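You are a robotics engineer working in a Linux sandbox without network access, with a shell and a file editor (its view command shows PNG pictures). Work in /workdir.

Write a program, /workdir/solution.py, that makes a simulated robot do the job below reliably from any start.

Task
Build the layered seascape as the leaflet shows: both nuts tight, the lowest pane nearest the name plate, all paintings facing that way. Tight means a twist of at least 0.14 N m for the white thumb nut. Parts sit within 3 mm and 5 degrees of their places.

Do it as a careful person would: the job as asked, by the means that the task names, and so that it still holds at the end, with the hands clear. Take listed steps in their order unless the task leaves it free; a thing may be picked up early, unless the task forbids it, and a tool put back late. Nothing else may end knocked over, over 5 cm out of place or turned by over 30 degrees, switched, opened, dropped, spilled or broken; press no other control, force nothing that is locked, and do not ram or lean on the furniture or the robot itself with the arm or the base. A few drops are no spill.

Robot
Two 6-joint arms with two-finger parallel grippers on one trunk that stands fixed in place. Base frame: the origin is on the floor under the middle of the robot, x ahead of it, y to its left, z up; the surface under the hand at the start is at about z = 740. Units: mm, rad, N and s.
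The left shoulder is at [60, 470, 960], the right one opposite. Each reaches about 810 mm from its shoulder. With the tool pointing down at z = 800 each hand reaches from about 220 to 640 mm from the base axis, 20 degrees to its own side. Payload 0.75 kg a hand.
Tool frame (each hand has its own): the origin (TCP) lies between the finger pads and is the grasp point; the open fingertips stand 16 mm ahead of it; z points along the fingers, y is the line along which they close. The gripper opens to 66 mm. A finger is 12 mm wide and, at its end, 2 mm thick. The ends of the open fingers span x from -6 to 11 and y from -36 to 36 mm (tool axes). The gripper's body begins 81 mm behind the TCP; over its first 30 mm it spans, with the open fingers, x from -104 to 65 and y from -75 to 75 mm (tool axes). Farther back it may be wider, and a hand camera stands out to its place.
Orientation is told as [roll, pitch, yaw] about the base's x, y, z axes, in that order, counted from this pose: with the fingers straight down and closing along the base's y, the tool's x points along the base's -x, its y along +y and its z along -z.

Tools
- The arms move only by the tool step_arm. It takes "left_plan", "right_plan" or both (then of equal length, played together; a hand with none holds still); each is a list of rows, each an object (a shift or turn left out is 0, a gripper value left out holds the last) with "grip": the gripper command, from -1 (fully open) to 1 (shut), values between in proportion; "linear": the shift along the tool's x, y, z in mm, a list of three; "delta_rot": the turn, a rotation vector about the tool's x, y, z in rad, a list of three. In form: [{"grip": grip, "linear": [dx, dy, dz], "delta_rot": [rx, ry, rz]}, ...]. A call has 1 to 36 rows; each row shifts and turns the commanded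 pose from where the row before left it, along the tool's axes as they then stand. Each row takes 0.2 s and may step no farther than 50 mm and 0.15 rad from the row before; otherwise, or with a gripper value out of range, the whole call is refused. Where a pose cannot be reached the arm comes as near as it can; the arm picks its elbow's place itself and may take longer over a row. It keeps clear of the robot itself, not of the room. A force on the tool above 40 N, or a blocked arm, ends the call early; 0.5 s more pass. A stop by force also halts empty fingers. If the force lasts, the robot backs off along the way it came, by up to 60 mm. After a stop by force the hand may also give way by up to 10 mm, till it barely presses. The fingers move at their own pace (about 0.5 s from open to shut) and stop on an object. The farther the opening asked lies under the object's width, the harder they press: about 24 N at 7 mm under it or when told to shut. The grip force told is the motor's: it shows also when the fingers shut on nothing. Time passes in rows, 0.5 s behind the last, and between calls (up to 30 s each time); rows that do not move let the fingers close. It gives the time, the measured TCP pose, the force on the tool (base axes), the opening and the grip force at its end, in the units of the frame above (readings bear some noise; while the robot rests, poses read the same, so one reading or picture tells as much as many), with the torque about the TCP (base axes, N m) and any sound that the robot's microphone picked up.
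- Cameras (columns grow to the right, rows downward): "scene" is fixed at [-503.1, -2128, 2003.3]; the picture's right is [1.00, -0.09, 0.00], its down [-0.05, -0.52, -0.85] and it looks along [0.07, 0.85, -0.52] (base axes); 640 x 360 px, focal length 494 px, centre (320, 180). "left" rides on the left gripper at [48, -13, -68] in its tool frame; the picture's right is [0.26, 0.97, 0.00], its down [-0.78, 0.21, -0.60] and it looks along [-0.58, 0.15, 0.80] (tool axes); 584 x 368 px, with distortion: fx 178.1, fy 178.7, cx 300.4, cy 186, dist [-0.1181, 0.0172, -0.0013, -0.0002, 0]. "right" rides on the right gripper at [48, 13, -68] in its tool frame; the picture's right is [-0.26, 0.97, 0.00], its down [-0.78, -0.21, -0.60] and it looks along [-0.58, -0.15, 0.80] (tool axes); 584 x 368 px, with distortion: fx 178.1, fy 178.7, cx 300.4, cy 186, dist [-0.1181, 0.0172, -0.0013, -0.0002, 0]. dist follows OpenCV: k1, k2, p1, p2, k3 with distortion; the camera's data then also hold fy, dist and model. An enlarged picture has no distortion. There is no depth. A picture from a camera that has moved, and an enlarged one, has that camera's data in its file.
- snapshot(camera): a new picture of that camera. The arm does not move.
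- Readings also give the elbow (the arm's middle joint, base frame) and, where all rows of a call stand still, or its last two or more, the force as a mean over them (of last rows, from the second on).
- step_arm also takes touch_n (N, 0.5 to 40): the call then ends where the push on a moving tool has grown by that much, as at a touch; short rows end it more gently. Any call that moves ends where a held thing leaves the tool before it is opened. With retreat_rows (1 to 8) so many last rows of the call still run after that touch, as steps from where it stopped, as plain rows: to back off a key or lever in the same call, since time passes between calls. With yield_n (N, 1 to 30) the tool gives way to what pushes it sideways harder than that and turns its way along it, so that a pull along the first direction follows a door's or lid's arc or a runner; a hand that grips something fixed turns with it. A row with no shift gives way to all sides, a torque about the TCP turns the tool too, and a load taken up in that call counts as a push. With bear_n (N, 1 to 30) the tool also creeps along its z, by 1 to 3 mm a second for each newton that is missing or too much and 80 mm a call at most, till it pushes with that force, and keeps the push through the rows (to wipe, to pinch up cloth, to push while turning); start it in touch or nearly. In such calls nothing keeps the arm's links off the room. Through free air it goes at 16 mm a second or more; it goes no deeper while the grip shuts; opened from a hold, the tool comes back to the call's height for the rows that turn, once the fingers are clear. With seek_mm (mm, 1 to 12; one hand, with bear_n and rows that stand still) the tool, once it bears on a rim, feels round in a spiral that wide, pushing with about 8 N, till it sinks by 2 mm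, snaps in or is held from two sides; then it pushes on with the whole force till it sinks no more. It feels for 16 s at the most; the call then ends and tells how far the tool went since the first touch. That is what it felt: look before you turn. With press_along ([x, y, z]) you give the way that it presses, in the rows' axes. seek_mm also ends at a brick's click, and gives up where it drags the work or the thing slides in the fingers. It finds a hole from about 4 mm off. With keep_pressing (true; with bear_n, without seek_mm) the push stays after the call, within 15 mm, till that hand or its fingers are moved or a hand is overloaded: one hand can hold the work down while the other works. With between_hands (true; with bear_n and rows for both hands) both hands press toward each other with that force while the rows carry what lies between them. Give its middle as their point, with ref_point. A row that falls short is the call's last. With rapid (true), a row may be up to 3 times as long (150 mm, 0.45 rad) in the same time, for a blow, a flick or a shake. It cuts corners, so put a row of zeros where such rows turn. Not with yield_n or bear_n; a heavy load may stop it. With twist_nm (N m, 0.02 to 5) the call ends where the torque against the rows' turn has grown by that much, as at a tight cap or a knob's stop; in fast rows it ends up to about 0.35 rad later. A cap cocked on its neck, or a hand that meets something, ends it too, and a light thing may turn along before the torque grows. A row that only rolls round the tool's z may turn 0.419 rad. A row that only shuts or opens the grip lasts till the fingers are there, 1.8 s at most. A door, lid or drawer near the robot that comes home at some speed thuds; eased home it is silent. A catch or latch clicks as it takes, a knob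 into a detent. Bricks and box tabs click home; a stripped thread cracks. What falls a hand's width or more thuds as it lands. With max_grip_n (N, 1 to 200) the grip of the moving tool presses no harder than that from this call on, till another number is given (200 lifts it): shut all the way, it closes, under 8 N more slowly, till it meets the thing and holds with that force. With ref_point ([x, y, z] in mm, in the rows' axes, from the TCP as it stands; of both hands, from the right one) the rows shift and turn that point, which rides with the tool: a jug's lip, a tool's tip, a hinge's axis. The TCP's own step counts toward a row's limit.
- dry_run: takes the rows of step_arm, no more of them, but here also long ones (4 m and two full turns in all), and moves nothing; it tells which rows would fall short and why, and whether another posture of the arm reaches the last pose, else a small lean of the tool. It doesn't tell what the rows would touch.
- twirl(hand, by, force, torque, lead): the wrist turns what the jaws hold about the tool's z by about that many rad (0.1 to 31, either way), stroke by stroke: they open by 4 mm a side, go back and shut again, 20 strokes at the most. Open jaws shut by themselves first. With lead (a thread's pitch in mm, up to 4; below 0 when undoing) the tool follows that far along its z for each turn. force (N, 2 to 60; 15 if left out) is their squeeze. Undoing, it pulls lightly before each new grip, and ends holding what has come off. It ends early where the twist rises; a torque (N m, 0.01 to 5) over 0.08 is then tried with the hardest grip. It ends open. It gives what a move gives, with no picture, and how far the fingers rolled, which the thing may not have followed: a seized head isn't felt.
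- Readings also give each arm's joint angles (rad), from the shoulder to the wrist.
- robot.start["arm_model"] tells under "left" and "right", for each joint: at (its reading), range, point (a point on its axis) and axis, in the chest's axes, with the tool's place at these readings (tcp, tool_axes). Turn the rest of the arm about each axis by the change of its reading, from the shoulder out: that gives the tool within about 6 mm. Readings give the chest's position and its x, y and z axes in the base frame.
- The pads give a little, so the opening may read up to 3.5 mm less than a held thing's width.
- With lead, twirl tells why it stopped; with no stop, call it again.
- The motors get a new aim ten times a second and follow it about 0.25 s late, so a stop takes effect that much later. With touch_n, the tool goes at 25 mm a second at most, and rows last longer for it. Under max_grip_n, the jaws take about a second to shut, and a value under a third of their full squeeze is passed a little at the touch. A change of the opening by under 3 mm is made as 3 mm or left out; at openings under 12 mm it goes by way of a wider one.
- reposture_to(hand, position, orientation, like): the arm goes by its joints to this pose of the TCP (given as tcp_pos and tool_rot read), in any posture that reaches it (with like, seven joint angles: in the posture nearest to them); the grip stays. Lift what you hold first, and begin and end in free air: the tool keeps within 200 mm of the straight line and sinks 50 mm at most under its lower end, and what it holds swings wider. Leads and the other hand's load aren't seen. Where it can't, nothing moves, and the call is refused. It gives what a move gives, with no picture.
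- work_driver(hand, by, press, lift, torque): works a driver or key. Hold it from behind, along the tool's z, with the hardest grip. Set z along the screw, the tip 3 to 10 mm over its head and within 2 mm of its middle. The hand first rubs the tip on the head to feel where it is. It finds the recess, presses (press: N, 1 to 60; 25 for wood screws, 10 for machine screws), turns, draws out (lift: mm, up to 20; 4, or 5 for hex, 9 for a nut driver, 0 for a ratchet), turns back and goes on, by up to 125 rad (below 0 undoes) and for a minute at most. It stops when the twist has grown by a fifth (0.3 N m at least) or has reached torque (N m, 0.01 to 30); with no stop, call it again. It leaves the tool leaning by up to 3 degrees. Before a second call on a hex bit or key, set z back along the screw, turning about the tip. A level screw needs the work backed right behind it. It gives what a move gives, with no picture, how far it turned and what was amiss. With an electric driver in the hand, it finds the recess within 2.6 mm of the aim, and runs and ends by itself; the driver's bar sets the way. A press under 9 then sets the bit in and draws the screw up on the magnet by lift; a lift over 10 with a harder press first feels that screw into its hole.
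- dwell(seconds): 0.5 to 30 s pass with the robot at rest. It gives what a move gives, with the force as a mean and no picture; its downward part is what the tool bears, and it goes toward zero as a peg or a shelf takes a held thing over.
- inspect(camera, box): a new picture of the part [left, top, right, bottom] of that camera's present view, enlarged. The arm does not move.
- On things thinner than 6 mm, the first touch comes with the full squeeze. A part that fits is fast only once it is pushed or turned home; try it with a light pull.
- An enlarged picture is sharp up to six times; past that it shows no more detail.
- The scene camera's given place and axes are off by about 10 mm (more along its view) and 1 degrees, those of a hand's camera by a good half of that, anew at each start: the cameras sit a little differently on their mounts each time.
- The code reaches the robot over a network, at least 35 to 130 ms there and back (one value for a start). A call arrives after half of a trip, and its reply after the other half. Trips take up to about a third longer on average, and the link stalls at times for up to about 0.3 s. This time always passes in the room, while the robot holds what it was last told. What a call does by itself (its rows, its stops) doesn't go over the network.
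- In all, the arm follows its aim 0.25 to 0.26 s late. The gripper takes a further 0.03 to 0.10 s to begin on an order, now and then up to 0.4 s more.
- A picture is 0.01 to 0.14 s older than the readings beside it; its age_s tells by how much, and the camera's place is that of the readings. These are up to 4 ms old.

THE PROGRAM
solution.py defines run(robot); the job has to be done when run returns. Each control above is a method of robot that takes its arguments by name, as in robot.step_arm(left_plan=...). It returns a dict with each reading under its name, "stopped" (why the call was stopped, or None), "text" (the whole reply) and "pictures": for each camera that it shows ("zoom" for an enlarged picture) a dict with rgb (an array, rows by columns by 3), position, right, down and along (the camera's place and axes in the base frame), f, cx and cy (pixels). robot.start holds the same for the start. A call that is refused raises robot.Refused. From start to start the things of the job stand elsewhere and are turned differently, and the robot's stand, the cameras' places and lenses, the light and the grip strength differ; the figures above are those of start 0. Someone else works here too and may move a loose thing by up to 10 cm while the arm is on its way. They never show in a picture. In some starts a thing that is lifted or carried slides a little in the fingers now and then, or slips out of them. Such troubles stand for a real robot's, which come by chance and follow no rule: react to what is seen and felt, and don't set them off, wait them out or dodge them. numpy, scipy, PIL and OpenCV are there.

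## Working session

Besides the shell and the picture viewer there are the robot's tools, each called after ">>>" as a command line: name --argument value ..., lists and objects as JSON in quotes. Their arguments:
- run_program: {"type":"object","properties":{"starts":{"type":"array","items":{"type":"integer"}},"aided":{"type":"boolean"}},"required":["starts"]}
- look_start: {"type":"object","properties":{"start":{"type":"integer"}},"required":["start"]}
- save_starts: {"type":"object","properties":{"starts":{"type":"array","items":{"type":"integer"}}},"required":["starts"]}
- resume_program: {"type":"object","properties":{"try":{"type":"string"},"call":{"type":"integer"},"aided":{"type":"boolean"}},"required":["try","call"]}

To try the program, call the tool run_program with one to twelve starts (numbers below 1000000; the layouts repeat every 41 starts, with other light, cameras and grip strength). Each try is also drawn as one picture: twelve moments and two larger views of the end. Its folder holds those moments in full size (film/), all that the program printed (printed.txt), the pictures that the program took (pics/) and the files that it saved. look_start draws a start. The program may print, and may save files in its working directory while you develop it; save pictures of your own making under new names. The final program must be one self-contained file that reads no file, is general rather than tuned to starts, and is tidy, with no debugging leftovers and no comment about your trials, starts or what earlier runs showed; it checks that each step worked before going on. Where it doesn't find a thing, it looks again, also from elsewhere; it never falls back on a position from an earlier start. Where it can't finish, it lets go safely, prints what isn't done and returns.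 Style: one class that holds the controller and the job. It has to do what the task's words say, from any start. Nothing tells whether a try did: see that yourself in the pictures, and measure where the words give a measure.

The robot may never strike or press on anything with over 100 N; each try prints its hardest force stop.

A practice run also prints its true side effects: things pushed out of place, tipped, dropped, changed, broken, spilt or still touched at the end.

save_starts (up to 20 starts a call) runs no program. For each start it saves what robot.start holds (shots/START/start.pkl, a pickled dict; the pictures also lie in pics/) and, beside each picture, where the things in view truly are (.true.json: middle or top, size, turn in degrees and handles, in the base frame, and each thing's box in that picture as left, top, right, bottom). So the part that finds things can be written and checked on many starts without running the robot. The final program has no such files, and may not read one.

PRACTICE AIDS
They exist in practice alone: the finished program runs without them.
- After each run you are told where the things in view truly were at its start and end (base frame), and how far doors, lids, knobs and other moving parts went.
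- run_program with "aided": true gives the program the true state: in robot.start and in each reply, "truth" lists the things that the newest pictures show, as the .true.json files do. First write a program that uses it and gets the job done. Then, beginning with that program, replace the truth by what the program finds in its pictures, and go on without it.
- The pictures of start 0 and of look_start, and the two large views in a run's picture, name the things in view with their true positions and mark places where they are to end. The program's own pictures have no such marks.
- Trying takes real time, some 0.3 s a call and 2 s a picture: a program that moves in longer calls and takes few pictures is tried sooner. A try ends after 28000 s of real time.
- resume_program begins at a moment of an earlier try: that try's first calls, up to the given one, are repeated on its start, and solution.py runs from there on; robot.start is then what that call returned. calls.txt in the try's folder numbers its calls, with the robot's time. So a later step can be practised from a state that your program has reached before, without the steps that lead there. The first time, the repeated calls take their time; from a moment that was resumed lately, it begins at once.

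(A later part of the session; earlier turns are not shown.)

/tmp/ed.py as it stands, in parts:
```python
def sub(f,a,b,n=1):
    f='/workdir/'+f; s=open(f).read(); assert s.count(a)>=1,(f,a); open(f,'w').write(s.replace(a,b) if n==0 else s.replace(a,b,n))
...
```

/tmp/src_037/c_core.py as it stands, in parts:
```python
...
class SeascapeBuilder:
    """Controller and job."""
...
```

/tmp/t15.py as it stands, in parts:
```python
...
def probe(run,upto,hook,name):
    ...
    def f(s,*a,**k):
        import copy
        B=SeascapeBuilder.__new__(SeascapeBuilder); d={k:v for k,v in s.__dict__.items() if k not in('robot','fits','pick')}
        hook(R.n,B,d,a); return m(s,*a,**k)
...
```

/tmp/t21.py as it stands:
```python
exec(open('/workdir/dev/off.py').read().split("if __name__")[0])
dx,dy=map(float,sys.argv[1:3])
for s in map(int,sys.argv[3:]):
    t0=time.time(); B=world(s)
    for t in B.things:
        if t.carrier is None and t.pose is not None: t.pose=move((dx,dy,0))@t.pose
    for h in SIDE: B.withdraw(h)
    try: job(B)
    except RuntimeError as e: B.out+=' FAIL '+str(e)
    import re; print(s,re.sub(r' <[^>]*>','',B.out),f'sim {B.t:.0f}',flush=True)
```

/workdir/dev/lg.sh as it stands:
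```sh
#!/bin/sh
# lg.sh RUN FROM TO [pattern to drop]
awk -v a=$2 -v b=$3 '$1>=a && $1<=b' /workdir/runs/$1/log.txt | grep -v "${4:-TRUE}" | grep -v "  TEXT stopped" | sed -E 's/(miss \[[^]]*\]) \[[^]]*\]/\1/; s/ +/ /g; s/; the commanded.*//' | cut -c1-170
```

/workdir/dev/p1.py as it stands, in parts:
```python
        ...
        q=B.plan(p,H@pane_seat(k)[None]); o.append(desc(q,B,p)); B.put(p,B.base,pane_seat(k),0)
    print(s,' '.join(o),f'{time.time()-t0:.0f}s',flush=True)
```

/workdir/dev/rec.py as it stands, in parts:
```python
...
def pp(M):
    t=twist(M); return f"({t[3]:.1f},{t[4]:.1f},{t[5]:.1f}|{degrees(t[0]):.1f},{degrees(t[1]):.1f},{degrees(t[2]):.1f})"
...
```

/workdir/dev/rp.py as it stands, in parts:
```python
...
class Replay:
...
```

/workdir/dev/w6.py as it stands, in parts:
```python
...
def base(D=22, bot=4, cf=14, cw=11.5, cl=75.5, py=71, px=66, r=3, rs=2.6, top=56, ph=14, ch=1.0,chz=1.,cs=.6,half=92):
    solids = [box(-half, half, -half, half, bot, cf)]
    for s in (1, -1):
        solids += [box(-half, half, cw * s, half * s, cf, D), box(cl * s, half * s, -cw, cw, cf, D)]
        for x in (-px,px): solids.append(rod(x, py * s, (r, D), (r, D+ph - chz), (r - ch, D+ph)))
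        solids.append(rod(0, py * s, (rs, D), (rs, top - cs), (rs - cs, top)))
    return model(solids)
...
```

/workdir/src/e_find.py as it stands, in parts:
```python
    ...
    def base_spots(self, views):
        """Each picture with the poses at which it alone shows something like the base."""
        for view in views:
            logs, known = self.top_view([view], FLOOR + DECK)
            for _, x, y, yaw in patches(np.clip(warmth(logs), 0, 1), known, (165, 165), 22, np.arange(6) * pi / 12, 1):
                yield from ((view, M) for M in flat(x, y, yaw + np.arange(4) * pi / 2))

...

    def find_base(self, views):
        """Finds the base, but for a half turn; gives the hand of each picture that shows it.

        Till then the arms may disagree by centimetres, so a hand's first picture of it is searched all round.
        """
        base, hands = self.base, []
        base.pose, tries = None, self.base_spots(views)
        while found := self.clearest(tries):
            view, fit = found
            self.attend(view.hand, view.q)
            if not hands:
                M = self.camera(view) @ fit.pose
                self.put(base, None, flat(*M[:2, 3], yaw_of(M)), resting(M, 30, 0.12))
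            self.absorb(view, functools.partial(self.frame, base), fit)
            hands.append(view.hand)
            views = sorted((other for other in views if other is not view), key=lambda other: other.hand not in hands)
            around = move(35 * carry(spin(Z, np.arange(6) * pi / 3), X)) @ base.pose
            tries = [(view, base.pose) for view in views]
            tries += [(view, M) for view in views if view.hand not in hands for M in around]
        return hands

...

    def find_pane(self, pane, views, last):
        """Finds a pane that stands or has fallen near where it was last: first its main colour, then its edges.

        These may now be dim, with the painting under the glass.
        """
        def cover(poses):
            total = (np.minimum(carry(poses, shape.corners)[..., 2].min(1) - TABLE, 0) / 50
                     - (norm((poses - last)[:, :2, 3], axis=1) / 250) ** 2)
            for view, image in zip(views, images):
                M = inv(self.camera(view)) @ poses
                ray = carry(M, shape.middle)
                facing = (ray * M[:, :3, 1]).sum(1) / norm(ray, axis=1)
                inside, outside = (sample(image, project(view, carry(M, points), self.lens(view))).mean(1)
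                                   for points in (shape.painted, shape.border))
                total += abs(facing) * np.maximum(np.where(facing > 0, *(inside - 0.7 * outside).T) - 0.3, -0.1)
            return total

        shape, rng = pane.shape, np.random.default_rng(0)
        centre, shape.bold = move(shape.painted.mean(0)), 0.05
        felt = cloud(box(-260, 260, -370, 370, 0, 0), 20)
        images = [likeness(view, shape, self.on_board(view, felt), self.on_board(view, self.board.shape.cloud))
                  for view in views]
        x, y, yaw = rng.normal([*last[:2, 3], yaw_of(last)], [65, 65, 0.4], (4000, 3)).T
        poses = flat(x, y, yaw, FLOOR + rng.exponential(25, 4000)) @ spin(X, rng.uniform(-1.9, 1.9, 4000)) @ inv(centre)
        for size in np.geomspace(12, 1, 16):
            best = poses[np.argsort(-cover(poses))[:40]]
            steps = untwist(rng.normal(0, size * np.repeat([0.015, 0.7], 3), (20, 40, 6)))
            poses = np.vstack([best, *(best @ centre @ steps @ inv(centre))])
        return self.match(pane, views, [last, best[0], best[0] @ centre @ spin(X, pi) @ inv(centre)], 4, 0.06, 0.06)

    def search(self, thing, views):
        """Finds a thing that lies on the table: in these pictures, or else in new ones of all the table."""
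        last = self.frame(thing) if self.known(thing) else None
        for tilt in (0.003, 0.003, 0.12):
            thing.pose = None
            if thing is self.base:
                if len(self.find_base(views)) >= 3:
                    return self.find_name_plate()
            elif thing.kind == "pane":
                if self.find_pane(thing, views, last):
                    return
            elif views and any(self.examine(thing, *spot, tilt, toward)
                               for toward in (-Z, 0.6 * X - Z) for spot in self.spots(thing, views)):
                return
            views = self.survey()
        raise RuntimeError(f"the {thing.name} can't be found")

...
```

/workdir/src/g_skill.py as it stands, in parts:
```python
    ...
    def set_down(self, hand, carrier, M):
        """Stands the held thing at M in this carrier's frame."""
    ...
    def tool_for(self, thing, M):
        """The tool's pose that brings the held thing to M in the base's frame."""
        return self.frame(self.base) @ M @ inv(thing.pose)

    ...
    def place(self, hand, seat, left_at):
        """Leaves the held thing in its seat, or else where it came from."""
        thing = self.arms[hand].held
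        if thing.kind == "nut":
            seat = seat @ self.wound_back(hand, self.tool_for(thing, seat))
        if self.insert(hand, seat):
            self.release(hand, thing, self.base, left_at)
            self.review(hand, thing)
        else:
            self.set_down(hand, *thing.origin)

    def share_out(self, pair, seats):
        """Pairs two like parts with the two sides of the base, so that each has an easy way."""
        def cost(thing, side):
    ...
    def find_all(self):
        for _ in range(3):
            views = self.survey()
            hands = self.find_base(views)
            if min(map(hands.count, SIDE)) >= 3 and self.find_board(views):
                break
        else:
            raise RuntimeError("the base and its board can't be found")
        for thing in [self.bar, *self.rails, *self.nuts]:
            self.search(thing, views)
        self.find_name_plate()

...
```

```bash
cd /workdir && sed -i 's/min(map(hands.count, SIDE)) >= 3/min(map(hands.count, SIDE)) >= 2/' src/g_skill.py; sh dev/lg.sh 037_start475 46 100 "XXXX" | grep -v "TRUE \(sand\|surf\|wave\|boat\|lighth\|hill\|sunset\|teal\|blue\|green\|white\|notched\)" | cut -c1-170
```

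```text
46 see base True 0.89/191/0.9 0.89/191/0.9 0.89/191/0.6 moved (0.1,1.2,0.0|0.2,-0.0,-0.0) pose (431.6,38.1,749.9|0.0,0.1,179.7)
46 FIND_NAME_PLATE -> None
46 MARK found t 104.6
46 MOUNT light bar
46 STAGE light bar
46 PLAN light bar ('left', 0, 9.5, np.float64(30.0), '(43.5,-0.0,23.3|61.6,-0.0,169.1)')
46 MAKE_WAY light bar
46 PLAN light bar ('left', 0, 5.8, np.float64(30.0), '(43.5,-0.0,23.3|61.6,-0.0,169.1)')
46 PLAN light bar ('left', 0, 1.9, np.float64(38.0), '(46.4,0.0,21.5|0.0,24.0,0.0)')
46 PLAN light bar ('left', 0, 1.9, np.float64(38.0), '(46.4,0.0,21.5|0.0,24.0,0.0)')
46 PLAN light bar ('left', 0, 5.8, np.float64(30.0), '(43.5,-0.0,23.3|61.6,-0.0,169.1)')
46 PLAN light bar ('left', 0, 5.8, np.float64(30.0), '(43.5,-0.0,23.3|61.6,-0.0,169.1)')
46 PLAN light bar ('left', 0, 5.8, np.float64(30.0), '(43.5,-0.0,23.3|61.6,-0.0,169.1)')
46 PLAN light bar ('left', 0, 5.8, np.float64(30.0), '(43.5,-0.0,23.3|61.6,-0.0,169.1)')
46 MAKE_WAY -> False
46 PLAN light bar ('left', 4, 12.1, np.float64(30.0), '(43.5,-0.0,23.3|61.6,-0.0,169.1)')
46 PLAN light bar ('right', 0, 1.6, np.float64(38.0), '(7.3,0.0,20.5|0.0,32.0,0.0)')
46 STAGE -> ..
46 PICK light bar
46 TAKE_HOLD light bar
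48 travel left True [424.8 233.77 808.53] miss [ 1.27 -0.53 -0.16]
49 see light bar True 0.85/124/1.3 0.85/124/1.3 0.86/124/1.0 moved (0.7,1.0,0.9|0.1,-0.2,-0.0) pose (432.4,276.3,750.3|-0.0,0.0,-99.7)
49 MATCH light bar
49 see light bar True 0.85/124/0.6 moved (0.0,0.0,0.2|-0.1,-0.1,0.0) pose (432.5,276.1,750.3|-0.1,0.0,-99.7)
49 MATCH -> True
49 DESCEND left
50 glide left True miss [ 0.64 -2.63 0.35] F [-9.2, 9.9, 2.9] op 30.0 
51 glide left True miss [-0.83 0.88 -0.02] F [2.0, -3.2, 4.9] op 30.0 
52 glide left True miss [ 1.48 -0.43 -1.2 ] F [-10.2, 9.6, 4.7] op 30.0 
52 DESCEND -> True
53 grip left 0 -> 20.7 32.7
53 TAKE_HOLD -> True
54 glide left True miss [ 0.99 1.85 -1.4 ] F [12.2, -12.6, -8.7] op 20.7 in base (-2.7,-239.6,34.3|-0.1,0.1,80.7)
54 PICK -> True
54 PLACE left
54 INSERT left
55 travel right True [ 300. -330. 1000.] miss [ 0.29 1.67 -0.14]
56 travel left True [386.69 40.29 819.72] miss [-1.54 -1.12 1.15]
57 TRUE light bar [432.0, 38.0, 805.0] yaw -89.0 z [791.0, 818.0] tilt=11
57 see base True 0.85/247/1.2 0.84/247/0.8 0.85/247/0.4 moved (0.7,-0.0,-0.2|0.1,-0.0,-0.1) pose (431.5,38.2,749.9|-0.0,0.1,179.7)
57 see light bar True 0.53/68/1.0 0.55/68/0.9 0.81/69/1.7 moved (-1.0,0.6,0.1|0.3,-0.1,0.5) pose (-20.5,-0.5,45.5|-169.2,0.8,61.4)
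58 glide left True miss [-0.69 -0.22 -0.96] F [1.3, -3.1, 4.2] op 20.7 in base (2.7,2.3,36.4|10.2,-2.6,-0.0)
59 TRUE light bar [432.0, 39.0, 793.0] yaw -90.0 z [780.0, 806.0] tilt=10
59 see base True 0.83/245/0.9 0.83/245/0.6 0.83/245/0.2 moved (0.0,-0.2,-0.1|0.0,0.0,-0.0) pose (431.5,38.3,749.9|-0.0,0.1,179.7)
59 see light bar True 0.81/69/1.0 0.81/69/0.4 0.82/69/0.2 moved (-0.1,-0.0,-0.2|0.0,0.1,-0.0) pose (-20.4,-0.5,45.8|-169.2,0.7,61.3)
60 glide left True miss [ 0.81 0.84 -0.3 ] F [-1.0, -3.8, 4.4] op 20.7 in base (1.1,1.2,30.2|10.0,-2.3,-0.1)
61 glide left True miss [ 0.69 -0.56 -0.51] F [-4.2, 11.7, 5.8] op 20.7 in base (1.2,2.4,24.3|10.0,-2.3,0.2)
62 glide left True miss [-1.13 -2.94 0.06] F [3.4, -14.5, -8.8] op 20.7 in base (0.1,2.4,24.8|9.8,-2.5,-0.6)
63 glide left True miss [ 1.03 -3.86 3.6 ] F [-6.0, 13.7, 7.3] op 20.7 in base (-1.9,3.5,22.6|2.5,-0.1,-0.2)
65 glide left True miss [ 4.6 -0.7 3.49] F [-4.4, 11.3, 6.6] op 20.7 in base (-4.7,0.8,19.4|0.3,0.3,-0.0)
65 ENTERED left
66 TRUE light bar [438.0, 40.0, 778.0] yaw -90.0 z [767.0, 790.0] tilt=2
66 see base True 0.78/247/0.6 0.78/247/0.5 0.78/247/0.3 moved (0.0,0.3,-0.1|0.1,-0.1,-0.0) pose (431.6,38.3,749.9|-0.0,0.1,179.7)
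66 see light bar True 0.63/53/1.6 0.85/57/1.4 0.85/58/0.6 moved (-0.5,0.1,1.5|0.1,1.9,0.0) pose (-21.8,-0.6,44.9|-170.2,0.8,58.4)
66 ENTERED -> False
67 glide left True miss [ 0.84 -1.72 0.52] F [0.8, 0.3, -8.7] op 20.7 in base (-6.1,2.4,42.1|0.2,2.3,0.0)
68 travel left True [387.89 41.17 815.81] miss [ 2.04 -0.07 -0.78]
69 TRUE light bar [438.0, 40.0, 803.0] yaw -90.0 z [789.0, 816.0] tilt=10
69 see base True 0.80/254/0.5 0.80/254/0.4 0.80/254/0.2 moved (-0.1,0.1,0.0|0.1,0.0,0.0) pose (431.6,38.3,749.9|-0.0,0.1,179.6)
69 see light bar True 0.79/76/0.7 0.79/76/0.6 0.80/76/0.3 moved (-0.1,-0.1,-0.0|-0.0,-0.0,-0.0) pose (-21.9,-0.6,44.9|-170.2,0.8,58.4)
70 glide left True miss [ 1.07 1.14 -1.79] F [0.6, -1.9, 4.0] op 20.7 in base (-3.0,0.7,35.3|9.9,2.2,0.2)
71 TRUE light bar [436.0, 41.0, 792.0] yaw -90.0 z [779.0, 805.0] tilt=10
71 see base True 0.81/250/1.0 0.81/250/0.6 0.81/250/0.3 moved (0.1,0.2,-0.2|0.0,-0.0,-0.0) pose (431.6,38.2,749.9|-0.0,0.1,179.7)
71 see light bar True 0.80/77/1.9 0.81/77/0.3 0.81/77/0.1 moved (0.1,0.0,-0.3|-0.0,0.1,0.0) pose (-21.6,-0.6,45.1|-170.2,0.8,58.3)
72 glide left True miss [ 0.48 2.03 -2.35] F [-0.6, -0.9, 4.7] op 20.7 in base (-2.4,-0.2,27.8|9.7,2.3,0.0)
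73 glide left True miss [ 0.77 -1.7 0.04] F [-4.9, 10.6, 5.8] op 20.7 in base (-2.8,3.9,24.8|10.3,2.6,-0.1)
74 glide left True miss [ 1.25 -0.64 0.04] F [6.8, -13.3, -9.2] op 20.7 in base (-0.3,-0.5,24.9|10.0,2.7,0.1)
75 glide left True miss [ 2.41 -1.8 2.26] F [-6.4, 15.1, 5.7] op 20.7 in base (-1.8,1.0,21.1|1.6,0.7,-0.1)
76 glide left True miss [ 2.59 -0.91 3.85] F [-6.9, 15.8, 7.0] op 20.7 in base (-2.7,0.8,19.8|-0.1,0.3,0.0)
77 ENTERED left
78 TRUE light bar [437.0, 39.0, 778.0] yaw -90.0 z [767.0, 789.0] tilt=2
78 see base True 0.77/233/0.5 0.77/233/0.3 0.77/233/0.2 moved (-0.1,0.1,-0.1|0.0,-0.0,-0.0) pose (431.7,38.2,749.9|-0.0,0.2,179.7)
78 see light bar True 0.70/58/1.4 0.82/61/0.8 0.82/61/0.3 moved (-0.3,0.0,1.3|0.0,1.3,-0.0) pose (-22.6,-0.6,44.3|-170.8,0.8,56.4)
78 ENTERED -> False
79 glide left True miss [-1.92 1.69 -3.69] F [2.4, -4.9, -9.7] op 20.7 in base (-1.1,-1.0,33.6|-0.9,1.7,0.1)
80 travel left True [388.27 41.05 815.9 ] miss [ 0.26 -0.97 -1.53]
81 TRUE light bar [436.0, 39.0, 802.0] yaw -90.0 z [789.0, 815.0] tilt=10
81 see base True 0.81/251/0.7 0.81/251/0.4 0.81/251/0.2 moved (0.3,0.2,-0.1|0.0,-0.0,0.0) pose (431.6,38.2,749.9|-0.0,0.2,179.7)
81 see light bar True 0.83/79/0.7 0.83/79/0.4 0.83/79/0.2 moved (0.1,-0.0,-0.1|-0.0,0.0,-0.0) pose (-22.4,-0.5,44.2|-170.8,0.7,56.4)
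82 glide left True miss [ 1.49 0.24 -0.85] F [1.5, -2.2, 4.1] op 20.7 in base (-3.6,1.4,36.6|9.9,2.6,0.4)
83 TRUE light bar [437.0, 40.0, 794.0] yaw -90.0 z [780.0, 807.0] tilt=10
83 see base True 0.80/248/0.7 0.80/248/0.3 0.80/248/0.2 moved (-0.1,0.1,-0.0|-0.0,0.0,0.0) pose (431.7,38.2,749.8|-0.1,0.2,179.7)
83 see light bar True 0.81/80/0.3 0.81/80/0.2 0.81/80/0.2 moved (-0.0,0.0,-0.0|-0.0,0.0,-0.0) pose (-22.4,-0.6,44.3|-170.9,0.7,56.4)
84 glide left True miss [-1.05 -0.8 -0.25] F [1.7, -2.6, 3.8] op 20.7 in base (-0.9,3.1,30.1|10.2,2.5,-0.2)
85 glide left True miss [ 0.43 -2. 2.44] F [-6.6, 9.6, 5.5] op 20.7 in base (-2.4,4.2,27.1|10.1,2.5,-0.2)
86 glide left True miss [-0.27 -0.64 0.73] F [6.7, -14.1, -8.5] op 20.7 in base (1.3,-0.3,25.3|10.1,2.4,-0.1)
87 glide left True miss [ 0.29 -1.43 1.98] F [-5.2, 13.6, 4.2] op 20.7 in base (0.4,1.0,20.7|2.1,0.5,-0.3)
88 glide left True miss [-0.06 -1.35 3.49] F [-10.3, 18.2, 8.9] op 20.7 in base (0.0,1.3,19.2|-0.1,0.1,0.0)
88 ENTERED left
89 TRUE light bar [434.0, 39.0, 778.0] yaw -90.0 z [768.0, 787.0] tilt=1
89 see base True 0.79/229/0.5 0.78/230/0.2 0.79/230/0.1 moved (-0.0,0.2,0.0|0.1,-0.0,0.0) pose (431.7,38.1,749.8|-0.1,0.2,179.7)
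89 see light bar True 0.77/61/1.5 0.83/64/0.6 0.83/64/0.2 moved (-0.4,0.0,1.0|-0.0,1.0,0.0) pose (-23.4,-0.6,43.7|-171.3,0.7,54.9)
89 ENTERED -> False
90 glide left True miss [ 1.07 -1.94 2.1 ] F [0.9, -3.5, -8.8] op 20.7 in base (-1.5,3.0,39.0|0.0,1.3,0.1)
91 travel left True [387.4 39.73 815.74] miss [ 0.25 0.16 -2.29]
92 TRUE light bar [435.0, 39.0, 801.0] yaw -90.0 z [788.0, 814.0] tilt=9
92 see base True 0.82/249/0.7 0.82/248/0.3 0.82/248/0.2 moved (-0.0,0.3,-0.1|0.0,-0.0,0.0) pose (431.7,38.1,749.8|-0.1,0.2,179.7)
92 see light bar True 0.85/83/0.7 0.85/83/0.5 0.85/83/0.3 moved (0.2,0.0,-0.1|-0.0,-0.0,0.0) pose (-23.2,-0.6,43.7|-171.4,0.8,54.9)
93 glide left True miss [ 0.18 1.43 -1.75] F [-0.4, -2.4, 4.4] op 20.7 in base (-1.2,2.0,35.6|10.0,2.5,-0.3)
94 TRUE light bar [435.0, 40.0, 792.0] yaw -90.0 z [779.0, 806.0] tilt=10
94 see base True 0.82/243/0.4 0.82/243/0.2 0.82/243/0.1 moved (-0.0,0.1,0.0|0.0,0.0,0.0) pose (431.7,38.0,749.8|-0.1,0.2,179.8)
94 see light bar True 0.82/82/0.9 0.83/82/0.6 0.83/82/0.3 moved (-0.0,-0.0,-0.2|-0.0,-0.0,0.0) pose (-23.2,-0.5,43.8|-171.4,0.8,55.0)
95 glide left True miss [ 1.01 -1.16 1.4 ] F [-4.4, 11.9, 4.8] op 20.7 in base (-2.2,4.1,31.9|10.2,2.6,0.4)
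96 glide left True miss [-0.18 -0.07 0.58] F [1.4, -2.6, 3.5] op 20.7 in base (-0.9,3.1,25.2|9.9,2.5,0.1)
97 glide left True miss [ 0.82 -0.8 2.28] F [7.4, -13.6, -8.1] op 20.7 in base (1.1,0.9,26.8|10.1,2.3,0.1)
98 glide left True miss [ 1.11 -2.65 4.58] F [-4.9, 12.7, 4.0] op 20.7 in base (0.5,3.4,23.3|2.4,0.5,-0.1)
99 ENTERED left
100 TRUE light bar [433.0, 38.0, 780.0] yaw -90.0 z [771.0, 788.0] tilt=2
100 see base True 0.78/235/0.2 0.78/235/0.2 0.79/232/0.1 moved (0.1,0.1,-0.1|0.0,-0.0,0.0) pose (431.7,38.0,749.8|-0.1,0.2,179.8)
100 see light bar True 0.72/79/1.7 0.82/77/0.9 0.82/77/0.3 moved (0.5,0.0,-0.7|0.0,-1.3,0.0) pose (-22.4,-0.6,44.1|-170.7,0.8,56.9)
100 ENTERED -> False
```

```bash
cd /workdir && sh dev/lg.sh 037_start475 636 652 "XXXX" | grep -v "TRUE \(sand\|surf\|wave\|boat\|lighth\|teal\|blue\|green\|white\|notched\)" | cut -c1-170
```

```text
636 glide left True miss [-1.1 -0.42 2.11] F [4.0, 1.0, 4.6] op 52.9 
637 glide left True miss [ 0.32 0.49 -0.43] F [-23.5, -1.5, 1.7] op 52.9 
637 DESCEND -> True
638 grip left 0 -> 4.4 32.4
638 TAKE_HOLD -> True
639 glide left True miss [ 0.48 1.1 -1.33] F [1.0, -0.7, -8.7] op 4.4 in base (117.1,358.7,35.8|3.2,-1.2,-71.2)
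639 PICK -> True
639 PLACE left
639 INSERT left
640 travel left True [500.37 26.94 935.76] miss [ 2.8 -1.55 2.66]
640 POST_WATCHER left
641 travel right True [ 398.22 -29.82 1018.92] miss [ 3.67 -2.23 0.49]
641 POST_WATCHER -> None
642 TRUE sunset pane [498.0, 2.0, 888.0] yaw -108.0 z [821.0, 955.0] tilt=6
643 see base None 0.87/7/0.7 0.87/7/0.5 0.91/7/0.4 moved (0.0,-0.0,0.0|-0.0,-0.0,-0.0) pose (429.2,20.9,750.0|-0.4,-0.0,-18.2)
643 see base None 0.67/19/0.2 0.67/19/0.2 0.69/19/0.1 moved (-0.0,0.0,0.0|-0.0,-0.0,-0.0) pose (429.2,20.9,750.0|-0.4,-0.0,-18.2)
643 see sunset pane True 0.71/188/1.2 0.70/188/1.0 0.71/188/0.5 moved (0.3,-0.3,-1.9|-0.0,0.1,0.1) pose (-72.7,-0.0,90.8|-164.1,0.0,-73.8)
643 see sunset pane True 0.75/67/0.8 moved (-0.1,-0.1,-0.2|-0.0,-0.0,-0.0) pose (-72.9,0.0,90.9|164.1,0.0,73.8)
643 LOCATE base
644 travel right True [391.68 -29.27 973.42] miss [-1.9 1.26 -1.02]
645 TRUE sunset pane [498.0, 2.0, 889.0] yaw -108.0 z [822.0, 956.0] tilt=6
645 see base True 0.77/173/0.8 0.77/173/0.8 0.78/174/0.7 moved (0.2,0.7,0.0|0.1,-0.0,-0.0) pose (429.2,21.1,750.0|-0.4,-0.0,-18.2)
645 LOCATE -> None
646 travel left True [500.51 27.47 936.33] miss [ 2.95 -1.93 2.41]
647 TRUE sunset pane [498.0, 3.0, 888.0] yaw -108.0 z [820.0, 955.0] tilt=6
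648 see base True 0.79/265/0.7 0.79/265/0.6 0.80/265/0.5 moved (0.1,0.1,-0.0|-0.0,-0.0,-0.0) pose (429.2,21.1,750.0|-0.4,-0.0,-18.2)
648 see base None 0.71/18/0.3 moved (0.0,-0.0,0.0|-0.0,0.0,-0.0) pose (429.2,21.1,750.0|-0.4,-0.0,-18.2)
648 see sunset pane True 0.59/100/1.0 0.62/98/0.7 0.63/98/0.8 moved (0.8,-0.3,-0.0|-0.1,-0.0,-0.1) pose (-72.7,0.0,91.2|164.1,0.0,73.8)
648 see sunset pane True 0.80/71/0.5 moved (-0.0,-0.0,-0.0|-0.0,0.0,-0.0) pose (-72.7,0.1,91.2|164.1,0.0,73.8)
649 glide left True miss [ 0.1 -0.83 -2.46] F [25.7, -14.5, -4.3] op 4.4 in base (66.8,-5.1,62.8|-4.5,-4.8,-89.8)
650 TRUE sunset pane [495.0, 4.0, 874.0] yaw -108.0 z [807.0, 941.0] tilt=6
651 see base True 0.78/279/0.7 0.79/278/0.7 0.79/277/0.5 moved (0.1,0.2,-0.0|-0.0,-0.0,0.0) pose (429.2,21.2,750.0|-0.4,-0.0,-18.2)
651 see base True 0.77/27/0.4 moved (-0.1,-0.3,0.2|-0.0,0.0,-0.0) pose (429.2,21.2,750.0|-0.4,-0.0,-18.2)
651 see sunset pane True 0.61/102/0.8 0.61/103/0.5 0.64/100/1.1 moved (0.3,-0.1,-0.3|-0.0,-0.0,0.0) pose (-72.5,0.1,91.5|164.1,0.0,73.8)
651 see sunset pane True 0.79/73/0.4 moved (-0.0,-0.0,0.1|-0.0,0.0,-0.0) pose (-72.4,0.1,91.4|164.1,-0.0,73.8)
652 glide left True miss [-0.96 0.04 -3.54] F [2.9, -1.9, 3.4] op 4.4 in base (65.0,-4.4,54.6|-4.6,-4.5,-89.8)
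```

```bash
cd /workdir && python3 - <<'EOF'
exec(open('/tmp/ed.py').read())
sub('src/g_skill.py','''        else:
            self.set_down(hand, *thing.origin)

    def share_out''','''        else:
            self.arms[hand].failed.append(self.tool_for(thing, seat))
            self.set_down(hand, *thing.origin)

    def share_out''')
EOF
for d in runs/030_* runs/031_* runs/035_* runs/037_*; do n=$(awk '/MARK rails/{f=1} f&&/ SEARCH [a-z]/{print $1}' $d/log.txt | tr '\n' ' '); [ -n "$n" ] && echo $d $n; done; grep -c "310. *320. *1000" runs/030_*/log.txt runs/031_*/log.txt runs/035_*/log.txt runs/037_*/log.txt | grep -v ":1$"
echo; echo base jumps; for d in runs/03[0157]_*; do awk -v d=$d '/MARK rails/{r=1} /MARK near/{r=2} /TRUE seascape base/{gsub(/[\[\],]/,""); x=$5;y=$6; if(px&&r!=1&&(x-px)^2+(y-py)^2>64) print d,$1,px,py,x,y; px=x;py=y}' $d/log.txt; done
```

```text
runs/030_start287 305 466 485
runs/030_start288 218 236 302 352 432 497 546
runs/030_start290 233 313 364 413 481
runs/030_start293 227 276 325 337 406 455 521
runs/030_start295 163 212 261 327 396 462 511
runs/030_start298 202 281 407 472
runs/030_start300 284 335
runs/030_start301 230 282 333 411
runs/030_start303 190 239 288 402 473 554 603
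runs/030_start308 166 215 293 429 497
runs/030_start309 167 216 266 316 384
runs/030_start310 269 382 433 511
runs/031_start347 411 579
runs/035_start379 447
runs/035_start406 440
runs/037_start483 307 503
runs/030_start288/log.txt:2
runs/030_start290/log.txt:4
runs/030_start293/log.txt:4
runs/030_start303/log.txt:4
runs/030_start310/log.txt:4
runs/031_start346/log.txt:2

base jumps
```

```bash
cd /workdir && cat > /tmp/t33.py <<'EOF'
exec(open('/tmp/t15.py').read().split("import copy\ndef h1")[0])
import copy
def h(n,B,d,a):
    if len(a[1])>=7:
        d,a=copy.deepcopy((d,a)); B.__dict__.update(d); M=B.base.pose; t0=time.time()
        for t in B.things:
            for k,v in vars(SeascapeBuilder(Replay0).things[B.things.index(t) if 0 else [id(x) for x in B.things].index(id(t))].shape).items():
                if not hasattr(t.shape,k): setattr(t.shape,k,v)
        hands=B.find_base(a[1]); print(n,len(a[1]),hands.count('left'),hands.count('right'),pp(M),'->',B.base.pose is not None and pp(B.base.pose),f'{time.time()-t0:.0f}s',flush=True)
Replay0=Replay(sys.argv[1])
probe(sys.argv[1],1e9,h,'find_pane')
EOF
export OMP_NUM_THREADS=1; cp cfg.json /tmp/cfg_keep.json; (timeout 500 python3 /tmp/t33.py 030_start290 > /tmp/o0.txt 2>&1 &  timeout 500 python3 /tmp/t33.py 030_start303 > /tmp/o1.txt 2>&1; wait); tail -n 8 /tmp/o0.txt /tmp/o1.txt
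```

```text
==> /tmp/o0.txt <==
512 14 0 0 (382.5,25.1,750.2|0.2,0.2,1.4) -> False 30s
542 14 0 0 (382.5,25.0,750.2|0.2,0.2,1.4) -> False 30s

==> /tmp/o1.txt <==
319 14 6 6 (383.6,-0.9,750.0|0.2,0.1,2.1) -> (384.0,-0.7,749.9|-0.1,0.0,1.9) 21s
349 14 6 6 (383.6,-1.0,750.0|0.2,0.1,2.1) -> (383.9,-0.7,749.9|-0.1,-0.0,1.9) 22s
```

```bash
cd /workdir && python3 - <<'EOF'
exec(open('/tmp/ed.py').read())
sub('src/e_find.py','def find_base(self, views):','def find_base(self, views, *guesses):')
sub('src/e_find.py','base.pose, tries = None, self.base_spots(views)','base.pose, tries = None, itertools.chain(itertools.product(views, guesses), self.base_spots(views))')
sub('src/e_find.py','if len(self.find_base(views)) >= 3:','if len(self.find_base(views, last)) >= 3:')
EOF
sed -i 's/B.find_base(a\[1\])/B.find_base(a[1],M)/' /tmp/t33.py
export OMP_NUM_THREADS=1; (timeout 500 python3 /tmp/t33.py 030_start290 > /tmp/o0.txt 2>&1 &  NOISE=0 timeout 500 python3 /tmp/t30.py 0 1 037_start48 > /tmp/o1.txt 2>&1; wait); tail -n 8 /tmp/o0.txt /tmp/o1.txt; awk 'length>120 {print FILENAME": "FNR}' src/*.py; grep -n "find_base" dev/off.py /tmp/t21.py; ./mk.sh j1
```

```text
==> /tmp/o0.txt <==
512 14 6 5 (382.5,25.1,750.2|0.2,0.2,1.4) -> (382.1,25.2,750.1|0.0,-0.1,1.3) 30s
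542 14 6 5 (382.5,25.0,750.2|0.2,0.2,1.4) -> (382.0,25.2,750.0|0.0,-0.1,1.2) 42s

==> /tmp/o1.txt <==
037 480 7s 14 base 95 93 92 94 92 94 95 | 90 90 86 91 84 92 91  board 0.87 0.78 True
037 481 7s 13 base 95 93 90 92 94 82 95 | 91 84 89 91 87 -- 93  board 0.84 0.83 True
037 482 6s 12 base 94 88 92 92 92 -- 94 | 93 93 94 93 93 -- 95  board 0.85 0.88 True
037 483 6s 14 base 94 89 86 86 86 92 90 | 92 90 92 92 94 94 92  board 0.81 0.89 True
037 484 7s 13 base 91 90 85 87 84 -- 91 | 95 91 90 93 88 93 95  board 0.74 0.85 True
037 485 7s 13 base 95 87 90 93 92 -- 94 | 93 90 88 94 92 95 92  board 0.85 0.85 True
2283 solution.py
```

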